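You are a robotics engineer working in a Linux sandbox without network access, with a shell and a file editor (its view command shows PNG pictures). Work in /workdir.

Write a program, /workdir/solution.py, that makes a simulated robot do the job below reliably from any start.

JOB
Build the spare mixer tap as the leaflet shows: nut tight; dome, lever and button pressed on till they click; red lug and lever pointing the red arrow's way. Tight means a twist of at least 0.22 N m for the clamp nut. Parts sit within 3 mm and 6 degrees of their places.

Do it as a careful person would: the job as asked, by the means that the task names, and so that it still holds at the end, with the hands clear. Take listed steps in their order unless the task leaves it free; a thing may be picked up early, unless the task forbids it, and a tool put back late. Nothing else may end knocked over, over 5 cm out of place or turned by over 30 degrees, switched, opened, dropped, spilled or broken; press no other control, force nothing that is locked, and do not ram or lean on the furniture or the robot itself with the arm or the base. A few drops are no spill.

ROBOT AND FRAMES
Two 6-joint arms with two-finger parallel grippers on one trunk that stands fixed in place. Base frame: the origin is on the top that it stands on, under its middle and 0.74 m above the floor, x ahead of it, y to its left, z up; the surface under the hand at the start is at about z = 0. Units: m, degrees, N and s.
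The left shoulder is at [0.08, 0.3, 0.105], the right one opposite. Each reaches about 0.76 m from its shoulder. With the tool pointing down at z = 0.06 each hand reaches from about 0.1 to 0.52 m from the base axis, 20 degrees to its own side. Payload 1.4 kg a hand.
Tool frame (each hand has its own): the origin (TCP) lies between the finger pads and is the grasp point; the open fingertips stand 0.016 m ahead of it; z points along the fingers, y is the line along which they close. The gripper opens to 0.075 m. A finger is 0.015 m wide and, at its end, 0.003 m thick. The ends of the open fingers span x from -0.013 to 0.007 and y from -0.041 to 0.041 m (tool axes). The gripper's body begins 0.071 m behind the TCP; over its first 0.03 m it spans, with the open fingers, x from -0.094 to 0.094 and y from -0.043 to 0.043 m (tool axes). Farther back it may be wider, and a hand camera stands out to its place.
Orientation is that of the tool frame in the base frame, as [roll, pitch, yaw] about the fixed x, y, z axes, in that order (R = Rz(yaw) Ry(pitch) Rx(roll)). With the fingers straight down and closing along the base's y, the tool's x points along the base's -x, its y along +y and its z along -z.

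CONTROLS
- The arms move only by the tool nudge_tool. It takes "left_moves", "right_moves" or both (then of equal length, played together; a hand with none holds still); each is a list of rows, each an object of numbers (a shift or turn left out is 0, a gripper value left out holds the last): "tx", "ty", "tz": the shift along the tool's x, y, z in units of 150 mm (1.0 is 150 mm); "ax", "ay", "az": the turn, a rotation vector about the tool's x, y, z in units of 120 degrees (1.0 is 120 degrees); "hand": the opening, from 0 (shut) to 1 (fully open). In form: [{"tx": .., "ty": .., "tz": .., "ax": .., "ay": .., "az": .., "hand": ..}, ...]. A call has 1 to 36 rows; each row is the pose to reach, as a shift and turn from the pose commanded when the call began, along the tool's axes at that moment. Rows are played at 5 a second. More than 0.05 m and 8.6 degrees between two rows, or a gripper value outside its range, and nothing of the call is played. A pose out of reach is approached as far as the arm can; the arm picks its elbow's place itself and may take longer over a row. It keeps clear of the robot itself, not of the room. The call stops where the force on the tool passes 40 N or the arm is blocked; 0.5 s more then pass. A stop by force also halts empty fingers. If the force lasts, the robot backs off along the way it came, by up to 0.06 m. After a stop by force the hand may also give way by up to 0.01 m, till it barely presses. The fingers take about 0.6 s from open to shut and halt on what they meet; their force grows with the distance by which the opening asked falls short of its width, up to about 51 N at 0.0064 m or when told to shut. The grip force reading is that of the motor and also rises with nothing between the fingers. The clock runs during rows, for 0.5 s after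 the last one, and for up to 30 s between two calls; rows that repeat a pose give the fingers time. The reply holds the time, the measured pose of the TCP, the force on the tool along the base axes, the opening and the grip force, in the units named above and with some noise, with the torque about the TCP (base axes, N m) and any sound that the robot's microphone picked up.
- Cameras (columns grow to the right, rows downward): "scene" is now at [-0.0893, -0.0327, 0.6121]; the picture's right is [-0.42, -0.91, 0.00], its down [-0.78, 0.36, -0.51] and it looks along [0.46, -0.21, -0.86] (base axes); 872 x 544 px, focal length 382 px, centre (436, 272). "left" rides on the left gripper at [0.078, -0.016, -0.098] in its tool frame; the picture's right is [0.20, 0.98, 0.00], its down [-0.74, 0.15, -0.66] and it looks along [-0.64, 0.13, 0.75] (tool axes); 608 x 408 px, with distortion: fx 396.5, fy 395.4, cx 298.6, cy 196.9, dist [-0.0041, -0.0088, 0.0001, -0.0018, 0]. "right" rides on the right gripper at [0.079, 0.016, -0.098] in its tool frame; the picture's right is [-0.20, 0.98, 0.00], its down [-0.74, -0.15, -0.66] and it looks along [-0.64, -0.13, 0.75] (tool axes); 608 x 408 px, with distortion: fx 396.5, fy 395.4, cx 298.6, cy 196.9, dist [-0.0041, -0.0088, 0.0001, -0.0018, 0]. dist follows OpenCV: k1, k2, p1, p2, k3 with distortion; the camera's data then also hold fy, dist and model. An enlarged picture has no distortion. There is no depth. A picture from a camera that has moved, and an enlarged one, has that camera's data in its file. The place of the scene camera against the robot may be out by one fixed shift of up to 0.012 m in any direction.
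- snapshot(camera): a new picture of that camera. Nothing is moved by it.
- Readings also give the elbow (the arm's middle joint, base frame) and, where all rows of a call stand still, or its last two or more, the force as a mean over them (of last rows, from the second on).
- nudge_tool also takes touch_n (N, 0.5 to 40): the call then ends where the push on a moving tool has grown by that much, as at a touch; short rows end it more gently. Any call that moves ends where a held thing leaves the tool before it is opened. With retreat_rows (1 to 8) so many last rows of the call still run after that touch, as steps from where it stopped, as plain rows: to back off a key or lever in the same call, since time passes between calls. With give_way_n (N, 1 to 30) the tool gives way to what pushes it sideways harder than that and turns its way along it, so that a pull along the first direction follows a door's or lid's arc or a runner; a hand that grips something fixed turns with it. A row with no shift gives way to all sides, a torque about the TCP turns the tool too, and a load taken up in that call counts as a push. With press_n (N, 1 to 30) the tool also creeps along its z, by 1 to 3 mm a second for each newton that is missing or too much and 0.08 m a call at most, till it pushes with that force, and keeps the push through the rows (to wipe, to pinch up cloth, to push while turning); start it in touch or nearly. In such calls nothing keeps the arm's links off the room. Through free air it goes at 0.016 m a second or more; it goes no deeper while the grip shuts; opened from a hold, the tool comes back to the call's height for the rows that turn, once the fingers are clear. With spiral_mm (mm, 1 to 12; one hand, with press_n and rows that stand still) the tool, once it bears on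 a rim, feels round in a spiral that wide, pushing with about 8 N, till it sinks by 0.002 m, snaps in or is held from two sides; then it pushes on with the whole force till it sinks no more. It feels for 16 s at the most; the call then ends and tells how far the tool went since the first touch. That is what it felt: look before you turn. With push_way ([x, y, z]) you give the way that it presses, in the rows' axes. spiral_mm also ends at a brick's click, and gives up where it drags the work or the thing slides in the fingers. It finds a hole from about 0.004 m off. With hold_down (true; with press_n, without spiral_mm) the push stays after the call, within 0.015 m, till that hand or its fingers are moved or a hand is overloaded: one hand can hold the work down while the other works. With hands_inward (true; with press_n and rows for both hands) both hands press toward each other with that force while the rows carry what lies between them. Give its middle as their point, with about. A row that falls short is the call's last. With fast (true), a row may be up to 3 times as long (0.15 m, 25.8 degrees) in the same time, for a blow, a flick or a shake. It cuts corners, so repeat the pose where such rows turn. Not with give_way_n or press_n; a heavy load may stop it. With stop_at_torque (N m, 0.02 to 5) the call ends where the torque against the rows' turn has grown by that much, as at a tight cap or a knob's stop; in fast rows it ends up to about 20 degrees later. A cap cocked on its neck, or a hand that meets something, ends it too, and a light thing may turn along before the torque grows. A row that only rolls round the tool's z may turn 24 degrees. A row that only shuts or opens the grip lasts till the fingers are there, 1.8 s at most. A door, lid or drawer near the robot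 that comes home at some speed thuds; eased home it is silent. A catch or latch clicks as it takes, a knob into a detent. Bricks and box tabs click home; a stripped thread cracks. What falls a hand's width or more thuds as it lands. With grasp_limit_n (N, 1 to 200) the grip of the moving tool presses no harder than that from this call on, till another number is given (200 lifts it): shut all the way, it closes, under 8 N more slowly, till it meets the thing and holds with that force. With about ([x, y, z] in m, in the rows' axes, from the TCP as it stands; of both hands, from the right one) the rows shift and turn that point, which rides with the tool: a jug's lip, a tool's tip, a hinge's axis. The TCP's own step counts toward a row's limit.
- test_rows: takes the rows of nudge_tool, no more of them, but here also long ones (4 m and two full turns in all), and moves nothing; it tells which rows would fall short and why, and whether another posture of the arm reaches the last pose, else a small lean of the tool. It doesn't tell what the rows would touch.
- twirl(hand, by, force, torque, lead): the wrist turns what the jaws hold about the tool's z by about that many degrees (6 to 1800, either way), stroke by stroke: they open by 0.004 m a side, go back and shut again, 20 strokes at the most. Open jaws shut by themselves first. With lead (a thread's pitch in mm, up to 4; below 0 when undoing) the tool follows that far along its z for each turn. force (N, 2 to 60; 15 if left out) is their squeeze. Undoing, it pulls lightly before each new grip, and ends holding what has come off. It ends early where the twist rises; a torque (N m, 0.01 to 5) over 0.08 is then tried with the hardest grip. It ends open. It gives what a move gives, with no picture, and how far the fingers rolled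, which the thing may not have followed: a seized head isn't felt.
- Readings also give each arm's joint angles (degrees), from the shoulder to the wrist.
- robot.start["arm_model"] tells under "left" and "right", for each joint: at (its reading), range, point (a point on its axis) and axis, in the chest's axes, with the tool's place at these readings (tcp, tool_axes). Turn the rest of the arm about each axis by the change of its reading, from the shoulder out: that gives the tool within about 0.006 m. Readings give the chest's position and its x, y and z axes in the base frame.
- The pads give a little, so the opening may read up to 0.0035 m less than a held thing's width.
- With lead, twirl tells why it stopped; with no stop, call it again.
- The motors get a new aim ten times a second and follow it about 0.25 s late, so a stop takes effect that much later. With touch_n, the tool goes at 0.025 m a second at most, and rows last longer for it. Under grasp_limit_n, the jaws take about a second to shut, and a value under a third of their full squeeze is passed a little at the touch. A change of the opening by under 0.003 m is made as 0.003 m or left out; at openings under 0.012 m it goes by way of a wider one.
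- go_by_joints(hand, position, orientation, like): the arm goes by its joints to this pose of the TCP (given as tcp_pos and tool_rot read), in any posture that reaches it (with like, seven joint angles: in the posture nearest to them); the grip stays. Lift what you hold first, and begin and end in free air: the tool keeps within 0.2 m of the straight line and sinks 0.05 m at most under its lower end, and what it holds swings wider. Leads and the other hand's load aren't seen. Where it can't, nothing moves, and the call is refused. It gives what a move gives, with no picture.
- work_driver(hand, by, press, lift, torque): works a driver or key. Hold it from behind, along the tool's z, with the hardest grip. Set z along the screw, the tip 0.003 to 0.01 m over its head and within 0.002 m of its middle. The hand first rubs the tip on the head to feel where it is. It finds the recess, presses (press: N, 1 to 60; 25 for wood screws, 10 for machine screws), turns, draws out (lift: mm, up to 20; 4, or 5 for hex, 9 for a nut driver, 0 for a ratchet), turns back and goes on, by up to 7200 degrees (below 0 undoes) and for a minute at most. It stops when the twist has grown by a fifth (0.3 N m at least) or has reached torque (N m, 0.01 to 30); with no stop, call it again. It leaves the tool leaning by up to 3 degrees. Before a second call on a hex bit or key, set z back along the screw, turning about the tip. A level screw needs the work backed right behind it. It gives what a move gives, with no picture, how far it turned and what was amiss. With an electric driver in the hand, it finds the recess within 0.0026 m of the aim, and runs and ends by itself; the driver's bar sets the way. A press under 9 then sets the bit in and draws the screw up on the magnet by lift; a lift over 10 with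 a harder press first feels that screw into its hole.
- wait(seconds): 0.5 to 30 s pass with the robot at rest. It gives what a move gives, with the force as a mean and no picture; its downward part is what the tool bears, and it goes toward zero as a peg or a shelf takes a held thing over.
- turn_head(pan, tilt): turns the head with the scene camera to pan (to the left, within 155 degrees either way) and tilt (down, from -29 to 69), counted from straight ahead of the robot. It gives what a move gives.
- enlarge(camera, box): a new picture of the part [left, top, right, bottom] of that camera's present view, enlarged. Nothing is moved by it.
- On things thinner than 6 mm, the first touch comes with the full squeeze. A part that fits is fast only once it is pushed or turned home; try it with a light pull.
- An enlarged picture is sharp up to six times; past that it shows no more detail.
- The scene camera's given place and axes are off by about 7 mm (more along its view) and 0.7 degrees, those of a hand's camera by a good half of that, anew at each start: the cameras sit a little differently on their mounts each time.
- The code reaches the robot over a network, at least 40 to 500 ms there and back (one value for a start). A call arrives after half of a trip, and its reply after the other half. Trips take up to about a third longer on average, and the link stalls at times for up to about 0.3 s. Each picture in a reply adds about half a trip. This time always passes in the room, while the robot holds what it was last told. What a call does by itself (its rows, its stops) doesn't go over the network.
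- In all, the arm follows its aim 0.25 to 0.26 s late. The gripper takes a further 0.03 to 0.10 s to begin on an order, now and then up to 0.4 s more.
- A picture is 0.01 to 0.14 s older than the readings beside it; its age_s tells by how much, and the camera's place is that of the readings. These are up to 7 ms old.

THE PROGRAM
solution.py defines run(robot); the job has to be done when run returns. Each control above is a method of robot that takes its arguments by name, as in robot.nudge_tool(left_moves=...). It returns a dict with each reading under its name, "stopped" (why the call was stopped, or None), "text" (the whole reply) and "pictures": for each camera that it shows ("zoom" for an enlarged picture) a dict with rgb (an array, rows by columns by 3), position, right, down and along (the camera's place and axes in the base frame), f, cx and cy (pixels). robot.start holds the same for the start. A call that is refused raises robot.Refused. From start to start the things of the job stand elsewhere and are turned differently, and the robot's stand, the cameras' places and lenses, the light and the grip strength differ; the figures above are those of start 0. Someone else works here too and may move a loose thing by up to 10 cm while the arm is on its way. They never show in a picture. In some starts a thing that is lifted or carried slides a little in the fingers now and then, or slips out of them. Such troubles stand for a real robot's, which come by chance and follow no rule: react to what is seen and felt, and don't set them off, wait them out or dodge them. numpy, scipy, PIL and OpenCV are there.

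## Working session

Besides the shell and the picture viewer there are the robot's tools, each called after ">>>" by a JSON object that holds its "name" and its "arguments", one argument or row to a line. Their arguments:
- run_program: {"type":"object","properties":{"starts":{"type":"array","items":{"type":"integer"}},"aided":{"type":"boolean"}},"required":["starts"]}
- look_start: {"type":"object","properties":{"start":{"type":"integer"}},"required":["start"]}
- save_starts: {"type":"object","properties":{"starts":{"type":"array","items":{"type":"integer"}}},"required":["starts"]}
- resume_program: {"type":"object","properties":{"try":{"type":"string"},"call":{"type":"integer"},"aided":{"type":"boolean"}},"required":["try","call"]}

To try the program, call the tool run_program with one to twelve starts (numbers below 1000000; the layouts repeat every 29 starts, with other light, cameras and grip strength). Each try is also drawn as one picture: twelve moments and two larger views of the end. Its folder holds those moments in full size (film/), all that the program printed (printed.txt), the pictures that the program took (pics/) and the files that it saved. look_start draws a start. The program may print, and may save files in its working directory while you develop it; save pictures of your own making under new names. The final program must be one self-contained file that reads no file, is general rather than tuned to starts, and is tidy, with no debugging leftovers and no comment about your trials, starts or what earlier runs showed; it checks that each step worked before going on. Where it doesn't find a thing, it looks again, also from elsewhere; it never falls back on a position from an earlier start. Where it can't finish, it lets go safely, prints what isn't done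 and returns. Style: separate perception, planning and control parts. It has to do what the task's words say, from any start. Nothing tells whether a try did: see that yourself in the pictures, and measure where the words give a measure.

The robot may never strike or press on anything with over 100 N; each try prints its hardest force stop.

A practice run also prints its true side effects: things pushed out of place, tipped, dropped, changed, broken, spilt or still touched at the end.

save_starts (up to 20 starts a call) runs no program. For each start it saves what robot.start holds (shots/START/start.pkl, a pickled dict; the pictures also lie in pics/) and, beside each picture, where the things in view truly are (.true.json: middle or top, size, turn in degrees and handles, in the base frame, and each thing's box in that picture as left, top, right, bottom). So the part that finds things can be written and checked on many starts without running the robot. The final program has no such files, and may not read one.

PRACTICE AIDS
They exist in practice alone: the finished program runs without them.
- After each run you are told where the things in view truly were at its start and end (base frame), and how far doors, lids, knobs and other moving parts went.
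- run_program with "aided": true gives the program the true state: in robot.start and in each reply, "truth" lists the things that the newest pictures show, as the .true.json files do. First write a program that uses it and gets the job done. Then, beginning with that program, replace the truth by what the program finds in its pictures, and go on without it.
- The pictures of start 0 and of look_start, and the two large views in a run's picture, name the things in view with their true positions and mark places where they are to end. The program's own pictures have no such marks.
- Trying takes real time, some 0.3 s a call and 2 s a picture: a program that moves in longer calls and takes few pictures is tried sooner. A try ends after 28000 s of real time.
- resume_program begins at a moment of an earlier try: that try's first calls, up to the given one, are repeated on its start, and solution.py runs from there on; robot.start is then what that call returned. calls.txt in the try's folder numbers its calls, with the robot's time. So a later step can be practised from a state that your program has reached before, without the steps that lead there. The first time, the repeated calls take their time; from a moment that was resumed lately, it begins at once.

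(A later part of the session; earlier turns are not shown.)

View /tmp/a.png

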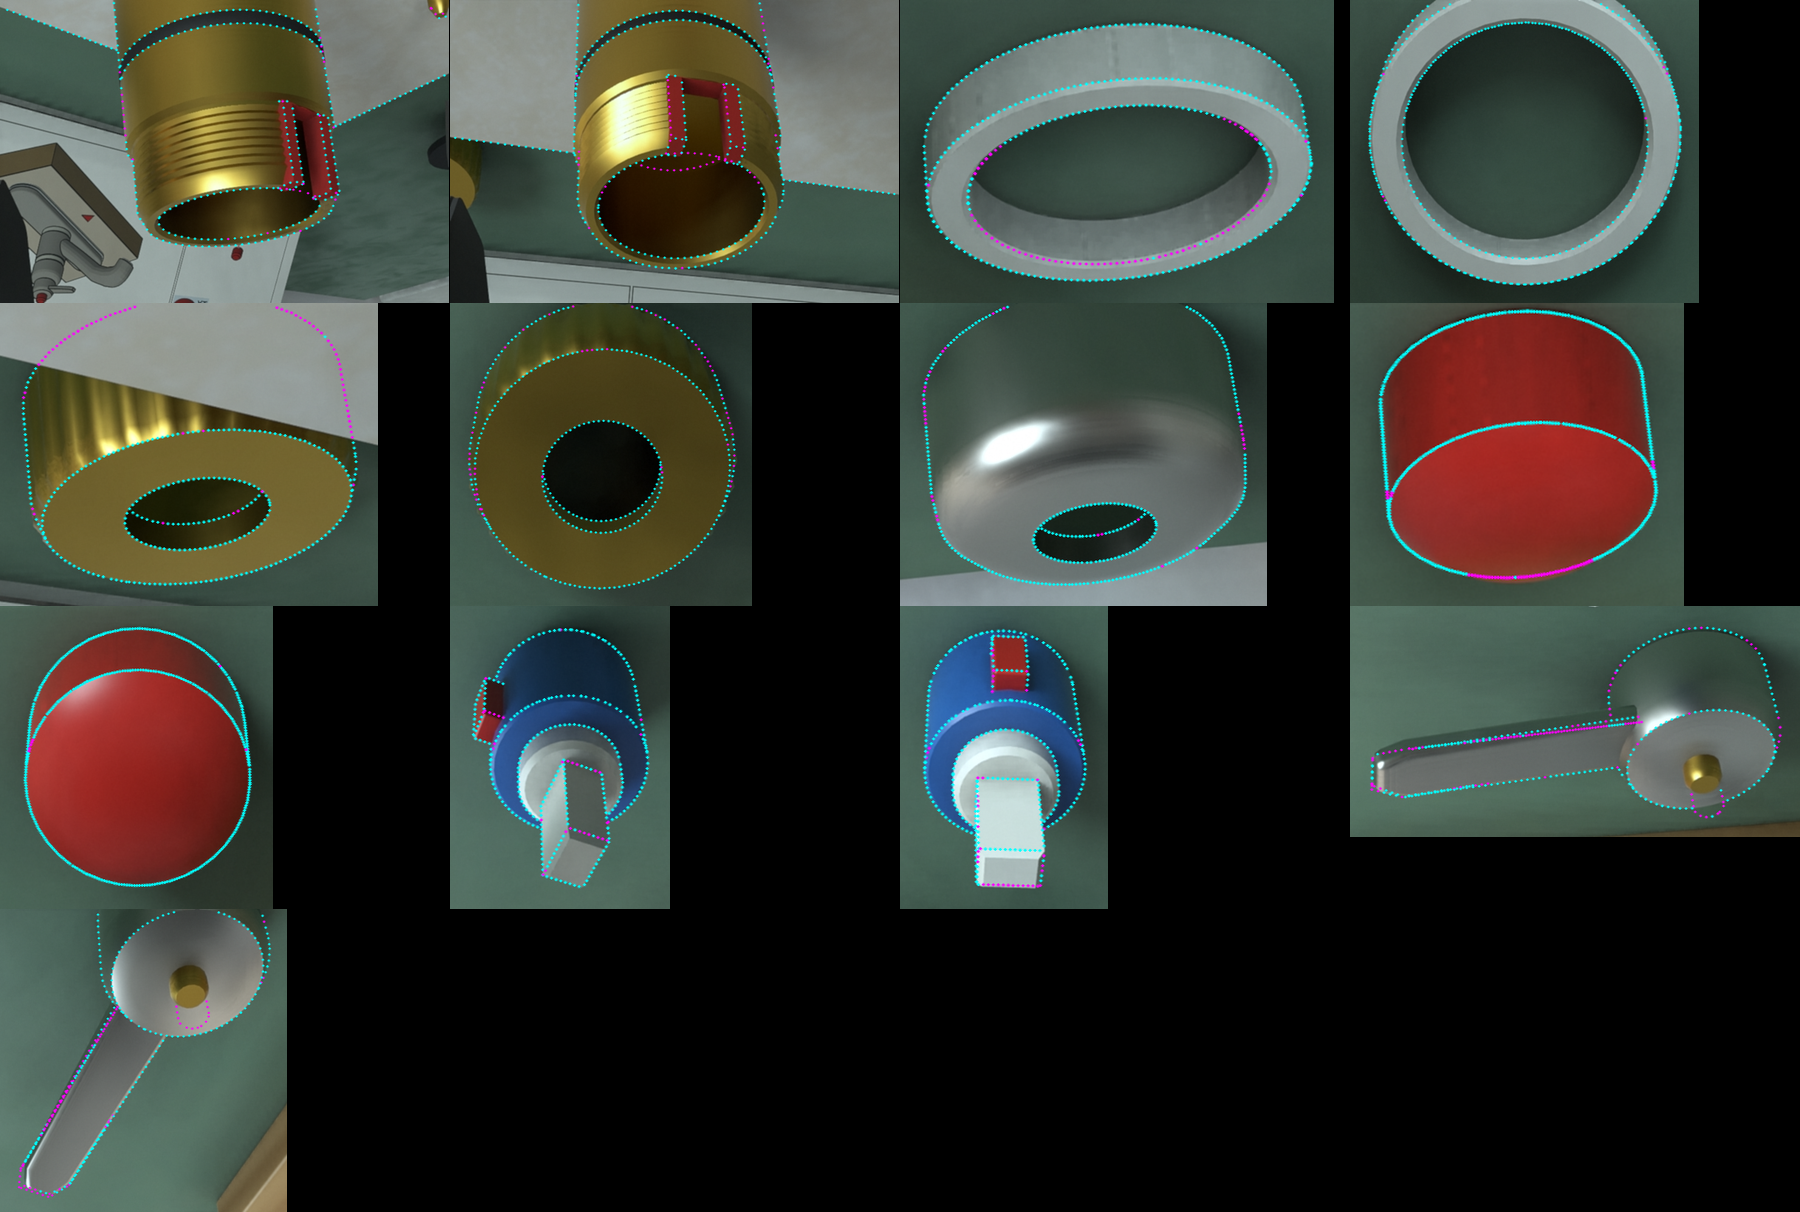

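```bash
cd /workdir; ls; ls src dev; wc -l src/* dev/*
```

```text
dev
pics
runs
shots
solution.py
src
start0
dev:
board1.py
board2.py
cal.txt
ctl0.py
errm.py
k0.py
kin.py
lib.py
mkcal.py
mont.py
pre.py
q.py
shp1.py
shp2.py

src:
a_geometry.py
c_vision.py
  189 src/a_geometry.py
  185 src/c_vision.py
   18 dev/board1.py
   25 dev/board2.py
    1 dev/cal.txt
   42 dev/ctl0.py
   35 dev/errm.py
   20 dev/k0.py
   56 dev/kin.py
   56 dev/lib.py
   17 dev/mkcal.py
   14 dev/mont.py
  298 dev/pre.py
   13 dev/q.py
   31 dev/shp1.py
   40 dev/shp2.py
 1040 total
```

```bash
cd /workdir; cat src/a_geometry.py src/c_vision.py
```

```text
import math

import cv2
import numpy as np
from scipy.spatial import ConvexHull, cKDTree
from scipy.spatial.transform import Rotation

# ======================================================================================
# GEOMETRY: poses are 4x4 matrices, lengths are metres, angles are radians
# ======================================================================================

MM = 0.001
DEG = math.pi / 180
UP = np.array([0.0, 0.0, 1.0])


def pose(position=(0, 0, 0), rotation=None):
    T = np.eye(4)
    T[:3, 3] = position
    if rotation is not None:
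        T[:3, :3] = rotation
    return T


def shift(x=0.0, y=0.0, z=0.0):
    return pose((x, y, z))


def turn_x(a):
    c, s = math.cos(a), math.sin(a)
    return np.array([[1, 0, 0, 0], [0, c, -s, 0], [0, s, c, 0], [0, 0, 0, 1.0]])


def turn_y(a):
    c, s = math.cos(a), math.sin(a)
    return np.array([[c, 0, s, 0], [0, 1, 0, 0], [-s, 0, c, 0], [0, 0, 0, 1.0]])


def turn_z(a):
    c, s = math.cos(a), math.sin(a)
    return np.array([[c, -s, 0, 0], [s, c, 0, 0], [0, 0, 1, 0], [0, 0, 0, 1.0]])


def twist(x):
    """Pose from six numbers: a shift and a rotation vector."""
    return pose(x[:3], cv2.Rodrigues(np.array(x[3:6], float))[0])


def untwist(T):
    return np.r_[T[:3, 3], Rotation.from_matrix(T[:3, :3]).as_rotvec()]


def inv(T):
    return pose(-T[:3, :3].T @ T[:3, 3], T[:3, :3].T)


def apply(T, points):
    return np.asarray(points) @ T[:3, :3].T + T[:3, 3]


def moved(T, x):
    """T shifted and turned about its own origin, along the axes of its parent frame."""
    D = twist(x)
    return pose(T[:3, 3] + D[:3, 3], D[:3, :3] @ T[:3, :3])


def offset(A, B):
    """The six numbers with which moved() takes A to B."""
    return np.r_[B[:3, 3] - A[:3, 3], Rotation.from_matrix(B[:3, :3] @ A[:3, :3].T).as_rotvec()]


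def raised(T, height):
    return shift(z=height) @ T


def unit(v):
    return v / (np.linalg.norm(v, axis=-1, keepdims=True) + 1e-12)


def norm(v):
    return float(np.linalg.norm(v))


def wrap(a):
    return (a + math.pi) % (2 * math.pi) - math.pi


def yaw_of(T):
    return math.atan2(T[1, 0] - T[0, 1], T[0, 0] + T[1, 1])


def tilt_of(T):
    return math.acos(min(1.0, max(-1.0, T[2, 2])))


class Mesh:
    """Closed or open triangle surface that knows which of its edges show in a picture."""

    def __init__(self, vertices, faces, lines=(), crease=50 * DEG):
        self.vertices, self.faces = np.array(vertices, float), np.array(faces, int).reshape(-1, 3)
        a, b, c = self.vertices[self.faces].transpose(1, 0, 2)
        self.normals = unit(np.cross(b - a, c - a))
        owners = {}
        for k, face in enumerate(self.faces.tolist()):
            for i in range(3):
                owners.setdefault(tuple(sorted((face[i], face[i - 1]))), []).append(k)
        self.edges = np.array(list(owners), int).reshape(-1, 2)
        self.sides = np.array([(o[0], o[-1]) for o in owners.values()], int).reshape(-1, 2)
        bend = (self.normals[self.sides[:, 0]] * self.normals[self.sides[:, 1]]).sum(1)
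        drawn = {tuple(sorted(line)) for line in lines}
        self.sharp = (bend < math.cos(crease)) | np.array([e in drawn for e in owners])

    def __add__(self, other):
        both = object.__new__(Mesh)
        count = len(self.vertices)
        both.vertices = np.vstack([self.vertices, other.vertices])
        both.faces = np.vstack([self.faces, other.faces + count])
        both.normals = np.vstack([self.normals, other.normals])
        both.edges = np.vstack([self.edges, other.edges + count])
        both.sides = np.vstack([self.sides, other.sides + len(self.faces)])
        both.sharp = np.r_[self.sharp, other.sharp]
        return both

    def at(self, T):
        placed = object.__new__(Mesh)
        placed.__dict__.update(self.__dict__, vertices=apply(T, self.vertices), normals=self.normals @ T[:3, :3].T)
        return placed

    def facing(self, eye):
        return ((eye - self.vertices[self.faces[:, 0]]) * self.normals).sum(1) > 0

    def outline(self, eye):
        """Vertex pairs of the creases and contours that face the eye."""
        front = self.facing(eye)[self.sides]
        return self.edges[(front[:, 0] != front[:, 1]) | (self.sharp & front.any(1))]

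    def hides(self, eye, points, gap=0.8 * MM):
        """Which of the points lie behind this surface, seen from the eye."""
        a, b, c = (self.vertices[self.faces[self.facing(eye)]] - eye).transpose(1, 0, 2)
        rays = points - eye
        volume = (a * np.cross(b, c)).sum(1)
        u, v, w = (rays.astype(np.float32) @ (np.cross(p, q) / volume[:, None]).T.astype(np.float32)
                   for p, q in ((b, c), (c, a), (a, b)))
        beyond = 1 + gap / np.linalg.norm(rays, axis=1, keepdims=True)
        return ((u > 1e-5) & (v > 1e-5) & (w > 1e-5) & (u + v + w > beyond)).any(1)


def loft(loops, drawn=(), caps=True, crease=50 * DEG):
    """Skin over loops of equal length, each anticlockwise seen from the next; drawn loops always show."""
    count = len(loops[0])
    faces = []
    for base in range(0, count * (len(loops) - 1), count):
        for i in range(count):
            j = (i + 1) % count
            faces += [(base + i, base + j, base + count + j), (base + i, base + count + j, base + count + i)]
    if caps:
        last = count * (len(loops) - 1)
        for i in range(1, count - 1):
            faces += [(0, i + 1, i), (last, last + i, last + i + 1)]
    lines = [(k * count + i, k * count + (i + 1) % count) for k in drawn for i in range(count)]
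    return Mesh(np.vstack(loops), faces, lines, crease)


def lathe(profile, drawn=(), caps=True, sides=40, crease=50 * DEG):
    """Turned body from (radius, height) pairs in millimetres, outside upward and inside downward."""
    a = np.arange(sides) * 2 * math.pi / sides
    grow = MM * (1 + (math.pi / sides) ** 2 / 3)
    return loft([np.c_[r * grow * np.cos(a), r * grow * np.sin(a), np.full(sides, z * MM)] for r, z in profile],
                drawn, caps, crease)


def prism(outline, low, high):
    """Upright prism over a convex anticlockwise outline, in millimetres."""
    return loft([np.c_[outline, np.full(len(outline), z)] * MM for z in (low, high)])


def box(x0, x1, y0, y1, z0, z1):
    return prism([(x0, y0), (x1, y0), (x1, y1), (x0, y1)], z0, z1)


def hull(points, crease=25 * DEG):
    """Convex body round points in millimetres."""
    points = np.array(points, float) * MM
    body = ConvexHull(points)
    faces = body.simplices.copy()
    a, b, c = points[faces].transpose(1, 0, 2)
    flipped = (np.cross(b - a, c - a) * body.equations[:, :3]).sum(1) < 0
    faces[flipped] = faces[flipped, ::-1]
    return Mesh(points, faces, crease=crease)


# ======================================================================================
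# PERCEPTION: pictures, and fitting the outline of a known shape to their edges
# ======================================================================================

class View:
    """A picture with its lens; T is the camera's pose in the base frame as far as it is known."""

    def __init__(self, picture):
        self.rgb = np.ascontiguousarray(picture["rgb"][:, :, :3]).astype(np.uint8)
        self.height, self.width = self.rgb.shape[:2]
        self.focal = np.array([picture["f"], picture.get("fy", picture["f"])], float)
        self.centre = np.array([picture["cx"], picture["cy"]], float) - 0.5
        self.dist = np.array(picture.get("dist", np.zeros(5)), float)
        u, _, vt = np.linalg.svd(np.array([picture["right"], picture["down"], picture["along"]], float).T)
        self.T = self.told = pose(picture["position"], u @ vt)
        self._slopes = None

    def pixels(self, points):
        """Pixels of points given in the camera's frame."""
        xy = points[..., :2] / np.maximum(points[..., 2:], 1e-3)
        if self.dist.any():
            k1, k2, p1, p2, k3 = self.dist
            x, y = xy[..., 0], xy[..., 1]
            r2 = np.minimum(x * x + y * y, 1.5)
            gain = 1 + r2 * (k1 + r2 * (k2 + r2 * k3))
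            xy = np.stack([x * gain + 2 * p1 * x * y + p2 * (r2 + 2 * x * x),
                           y * gain + 2 * p2 * x * y + p1 * (r2 + 2 * y * y)], -1)
        return xy * self.focal + self.centre

    def project(self, points):
        return self.pixels(apply(inv(self.T), points))

    def inside(self, uv, border=3):
        return ((uv >= border) & (uv <= (self.width - 1 - border, self.height - 1 - border))).all(-1)

    def on_plane(self, uv, height):
        """Base-frame points at that height which show at these pixels."""
        xy = (np.asarray(uv, float) - self.centre) / self.focal
        rays = np.concatenate([xy, np.ones_like(xy[..., :1])], -1) @ self.T[:3, :3].T
        return self.T[:3, 3] + rays * (height - self.T[2, 3]) / np.minimum(rays[..., 2:], -1e-3)

    def slopes(self):
        """Colour gradients along x and y, and the size of the grain in them."""
        if self._slopes is None:
            smooth = cv2.GaussianBlur(np.sqrt(self.rgb.astype(np.float32) + 12) * 20, (0, 0), 0.9)
            gx, gy = (cv2.Scharr(smooth, -1, dx, 1 - dx, scale=1 / 32) for dx in (1, 0))
            grain = max(0.25, float(np.median(np.linalg.norm(gx[::5, ::5], axis=2))))
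            self._slopes = gx, gy, grain
        return self._slopes

    def edges_across(self, uv, normals, reach):
        """For each point the offsets and strengths (0 to 1) of the edges along its normal."""
        gx, gy, grain = self.slopes()
        steps = np.arange(-reach - 1, reach + 2, dtype=np.float32)
        where = (uv[:, None] + normals[:, None] * steps[:, None]).astype(np.float32)
        sx, sy = (cv2.remap(g, where, None, cv2.INTER_LINEAR) for g in (gx, gy))
        nx, ny = normals[:, 0, None, None], normals[:, 1, None, None]
        across = np.linalg.norm(sx * nx + sy * ny, axis=2)
        along = np.linalg.norm(sx * ny - sy * nx, axis=2)[:, 1:-1]
        before, here, after = across[:, :-2], across[:, 1:-1], across[:, 2:]
        peak = (here >= before) & (here > after)
        offsets = steps[1:-1] + np.where(peak, 0.5 * (before - after) / np.minimum(before - 2 * here + after, -1e-6), 0)
        clear = np.maximum(here - 1.5 * along - grain, 0)
        return offsets, peak * clear / (clear + 4 * grain)


class Trace:
    """Points on the visible outline of a mesh at pose T (camera frame), evenly spaced in the picture."""

    def __init__(self, view, mesh, T, blockers=(), count=260):
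        eye = inv(T)[:3, 3]
        pairs = mesh.outline(eye)
        ends = apply(T, mesh.vertices[pairs])
        ahead = (ends[:, :, 2] > 0.02).any(1)
        pairs, ends = pairs[ahead], ends[ahead]
        depth = np.maximum(ends[:, :, 2].mean(1), 0.05)
        span = np.linalg.norm(np.cross(ends[:, 1] - ends[:, 0], unit(ends.mean(1))), axis=1) / depth * view.focal[0]
        total = np.r_[0, np.cumsum(span)]
        spacing = min(max(total[-1] / (1.6 * count), 1.5), 9.0)
        marks = np.arange(spacing / 2, total[-1], spacing)
        k = np.searchsorted(total, marks) - 1
        self.pairs, self.share = pairs[k], ((marks - total[k]) / span[k])[:, None]
        points = apply(T, self.points(mesh))
        keep = view.inside(view.pixels(points)) & (points[:, 2] > 0.02)
        for other, where in ((mesh, T), *blockers):
            back = inv(where)
            if keep.any():
                keep[keep] = ~other.hides(back[:3, 3], apply(back, points[keep]))
        self.pairs, self.share, points = self.pairs[keep], self.share[keep], points[keep]
        self.uv = view.pixels(points)
        run = unit(mesh.vertices[self.pairs[:, 1]] - mesh.vertices[self.pairs[:, 0]]) @ T[:3, :3].T
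        tangents = unit(view.pixels(points + 1e-4 * run) - self.uv)
        self.normals = np.c_[-tangents[:, 1], tangents[:, 0]]
        self.spacing = spacing

    def points(self, mesh):
        return mesh.vertices[self.pairs[:, 0]] * (1 - self.share) + mesh.vertices[self.pairs[:, 1]] * self.share


class Fit:
    """Adjusts parameters until the outlines of meshes lie on the edges in pictures.

    scene(x) gives (view, mesh, pose in the camera's frame) for each thing to be matched; spread is how far
    each parameter is expected to lie from zero; blockers are (mesh, pose) that only hide things.
    """

    def __init__(self, scene, spread, blockers=(), start=None):
        self.scene, self.spread, self.blockers = scene, np.array(spread, float), list(blockers)
        self.x = np.zeros(len(spread)) if start is None else np.array(start, float)
        self.information = np.diag(self.spread ** -2)
        self.support, self.supports, self.count = 0.0, [], 0

    def _linearise(self):
        things = self.scene(self.x)
        traces = [Trace(view, mesh, T, [(m, W) for v, m, W in things if v is view and m is not mesh] + self.blockers)
                  for view, mesh, T in things]
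        columns = []
        for step in np.eye(len(self.x)) * 1e-5:
            columns.append(np.vstack([view.pixels(apply(T, trace.points(mesh))) - trace.uv
                                      for (view, mesh, T), trace in zip(self.scene(self.x + step), traces)]) / 1e-5)
        return things, traces, np.stack(columns, -1)

    def slide(self, reach):
        """Finds the shift in the (one) picture that best lays the outlines on its edges, and takes it up."""
        things, traces, motion = self._linearise()
        if len(motion) < 12:
            return self
        gx, gy, grain = things[0][0].slopes()
        scale = max(1, int(reach / 22))
        size = np.sqrt((gx ** 2 + gy ** 2).sum(2))
        weight = 1 / (size + 5 * grain) ** 2
        field = np.dstack([((gx ** 2 - gy ** 2).sum(2)) * weight, 2 * (gx * gy).sum(2) * weight])
        field = cv2.GaussianBlur(field, (0, 0), 0.8 + 0.7 * scale)[::scale, ::scale]
        r = int(reach / scale) + 1
        field = np.pad(field, ((r, r + 1), (r, r + 1), (0, 0)))
        uv = np.round(np.vstack([t.uv for t in traces]) / scale).astype(int)
        nx, ny = np.vstack([t.normals for t in traces]).T
        score = np.zeros((2 * r + 1, 2 * r + 1), np.float32)
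        for (u, v), way in zip(uv, np.c_[nx * nx - ny * ny, 2 * nx * ny].astype(np.float32)):
            score += field[v:v + 2 * r + 1, u:u + 2 * r + 1] @ way
        rows, cols = np.mgrid[-r:r + 1, -r:r + 1]
        best = np.unravel_index(np.argmax(score * (1 - 0.15 * (rows ** 2 + cols ** 2) / r ** 2)), score.shape)
        J = motion.reshape(-1, len(self.x))
        wanted = np.tile([cols[best] * scale, rows[best] * scale], len(uv))
        self.x += np.linalg.solve(J.T @ J / len(J) + np.diag(self.spread ** -2), J.T @ wanted / len(J))
        return self

    def settle(self, reach=6.0, finest=0.7):
        """Draws the outlines onto the nearest edges, first loosely and then tightly."""
        prior = np.diag(self.spread ** -2)
        width = reach / 2
        while True:
            things, traces, motion = self._linearise()
            if len(motion) < 12:
                self.support, self.supports, self.count = 0.0, [0.0] * len(things), 0
                return self
            J = np.einsum("nk,nkp->np", np.vstack([t.normals for t in traces]), motion)
            found = [view.edges_across(t.uv, t.normals, int(3 * width + 2)) for (view, _, _), t in zip(things, traces)
                     if len(t.uv)]
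            offsets, strength = (np.vstack(f) for f in zip(*found))
            step = np.zeros(len(self.x))
            for sigma in np.maximum(width * np.array([1, 1, 0.85, 0.7, 0.6, 0.5]), finest):
                miss = offsets - (J @ step)[:, None]
                odds = strength * np.exp(-0.5 * (miss / sigma) ** 2)
                trust = odds / (odds.sum(1, keepdims=True) + 0.12)
                weight = trust.sum(1) / (sigma ** 2 * 12)
                self.information = J.T @ (J * weight[:, None]) + prior
                pull = J.T @ ((trust * miss).sum(1) / (sigma ** 2 * 12)) - prior @ (self.x + step)
                step += np.linalg.solve(self.information, pull)
            self.x += step
            if width <= 1.5 * finest:
                break
            width *= 0.55
        miss = np.abs(offsets - (J @ step)[:, None])
        hit = ((miss < 1.8 * finest) & (strength > 0.2)).any(1)
        parts = np.split(hit, np.cumsum([len(t.uv) for t in traces])[:-1])
        self.support, self.count = float(hit.mean()), int(hit.sum())
        self.supports = [float(p.mean()) if len(p) else 0.0 for p in parts]
        self.traces, self.hits = traces, parts
        return self

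    def doubt(self):
        return np.sqrt(np.diag(np.linalg.inv(self.information)))
```

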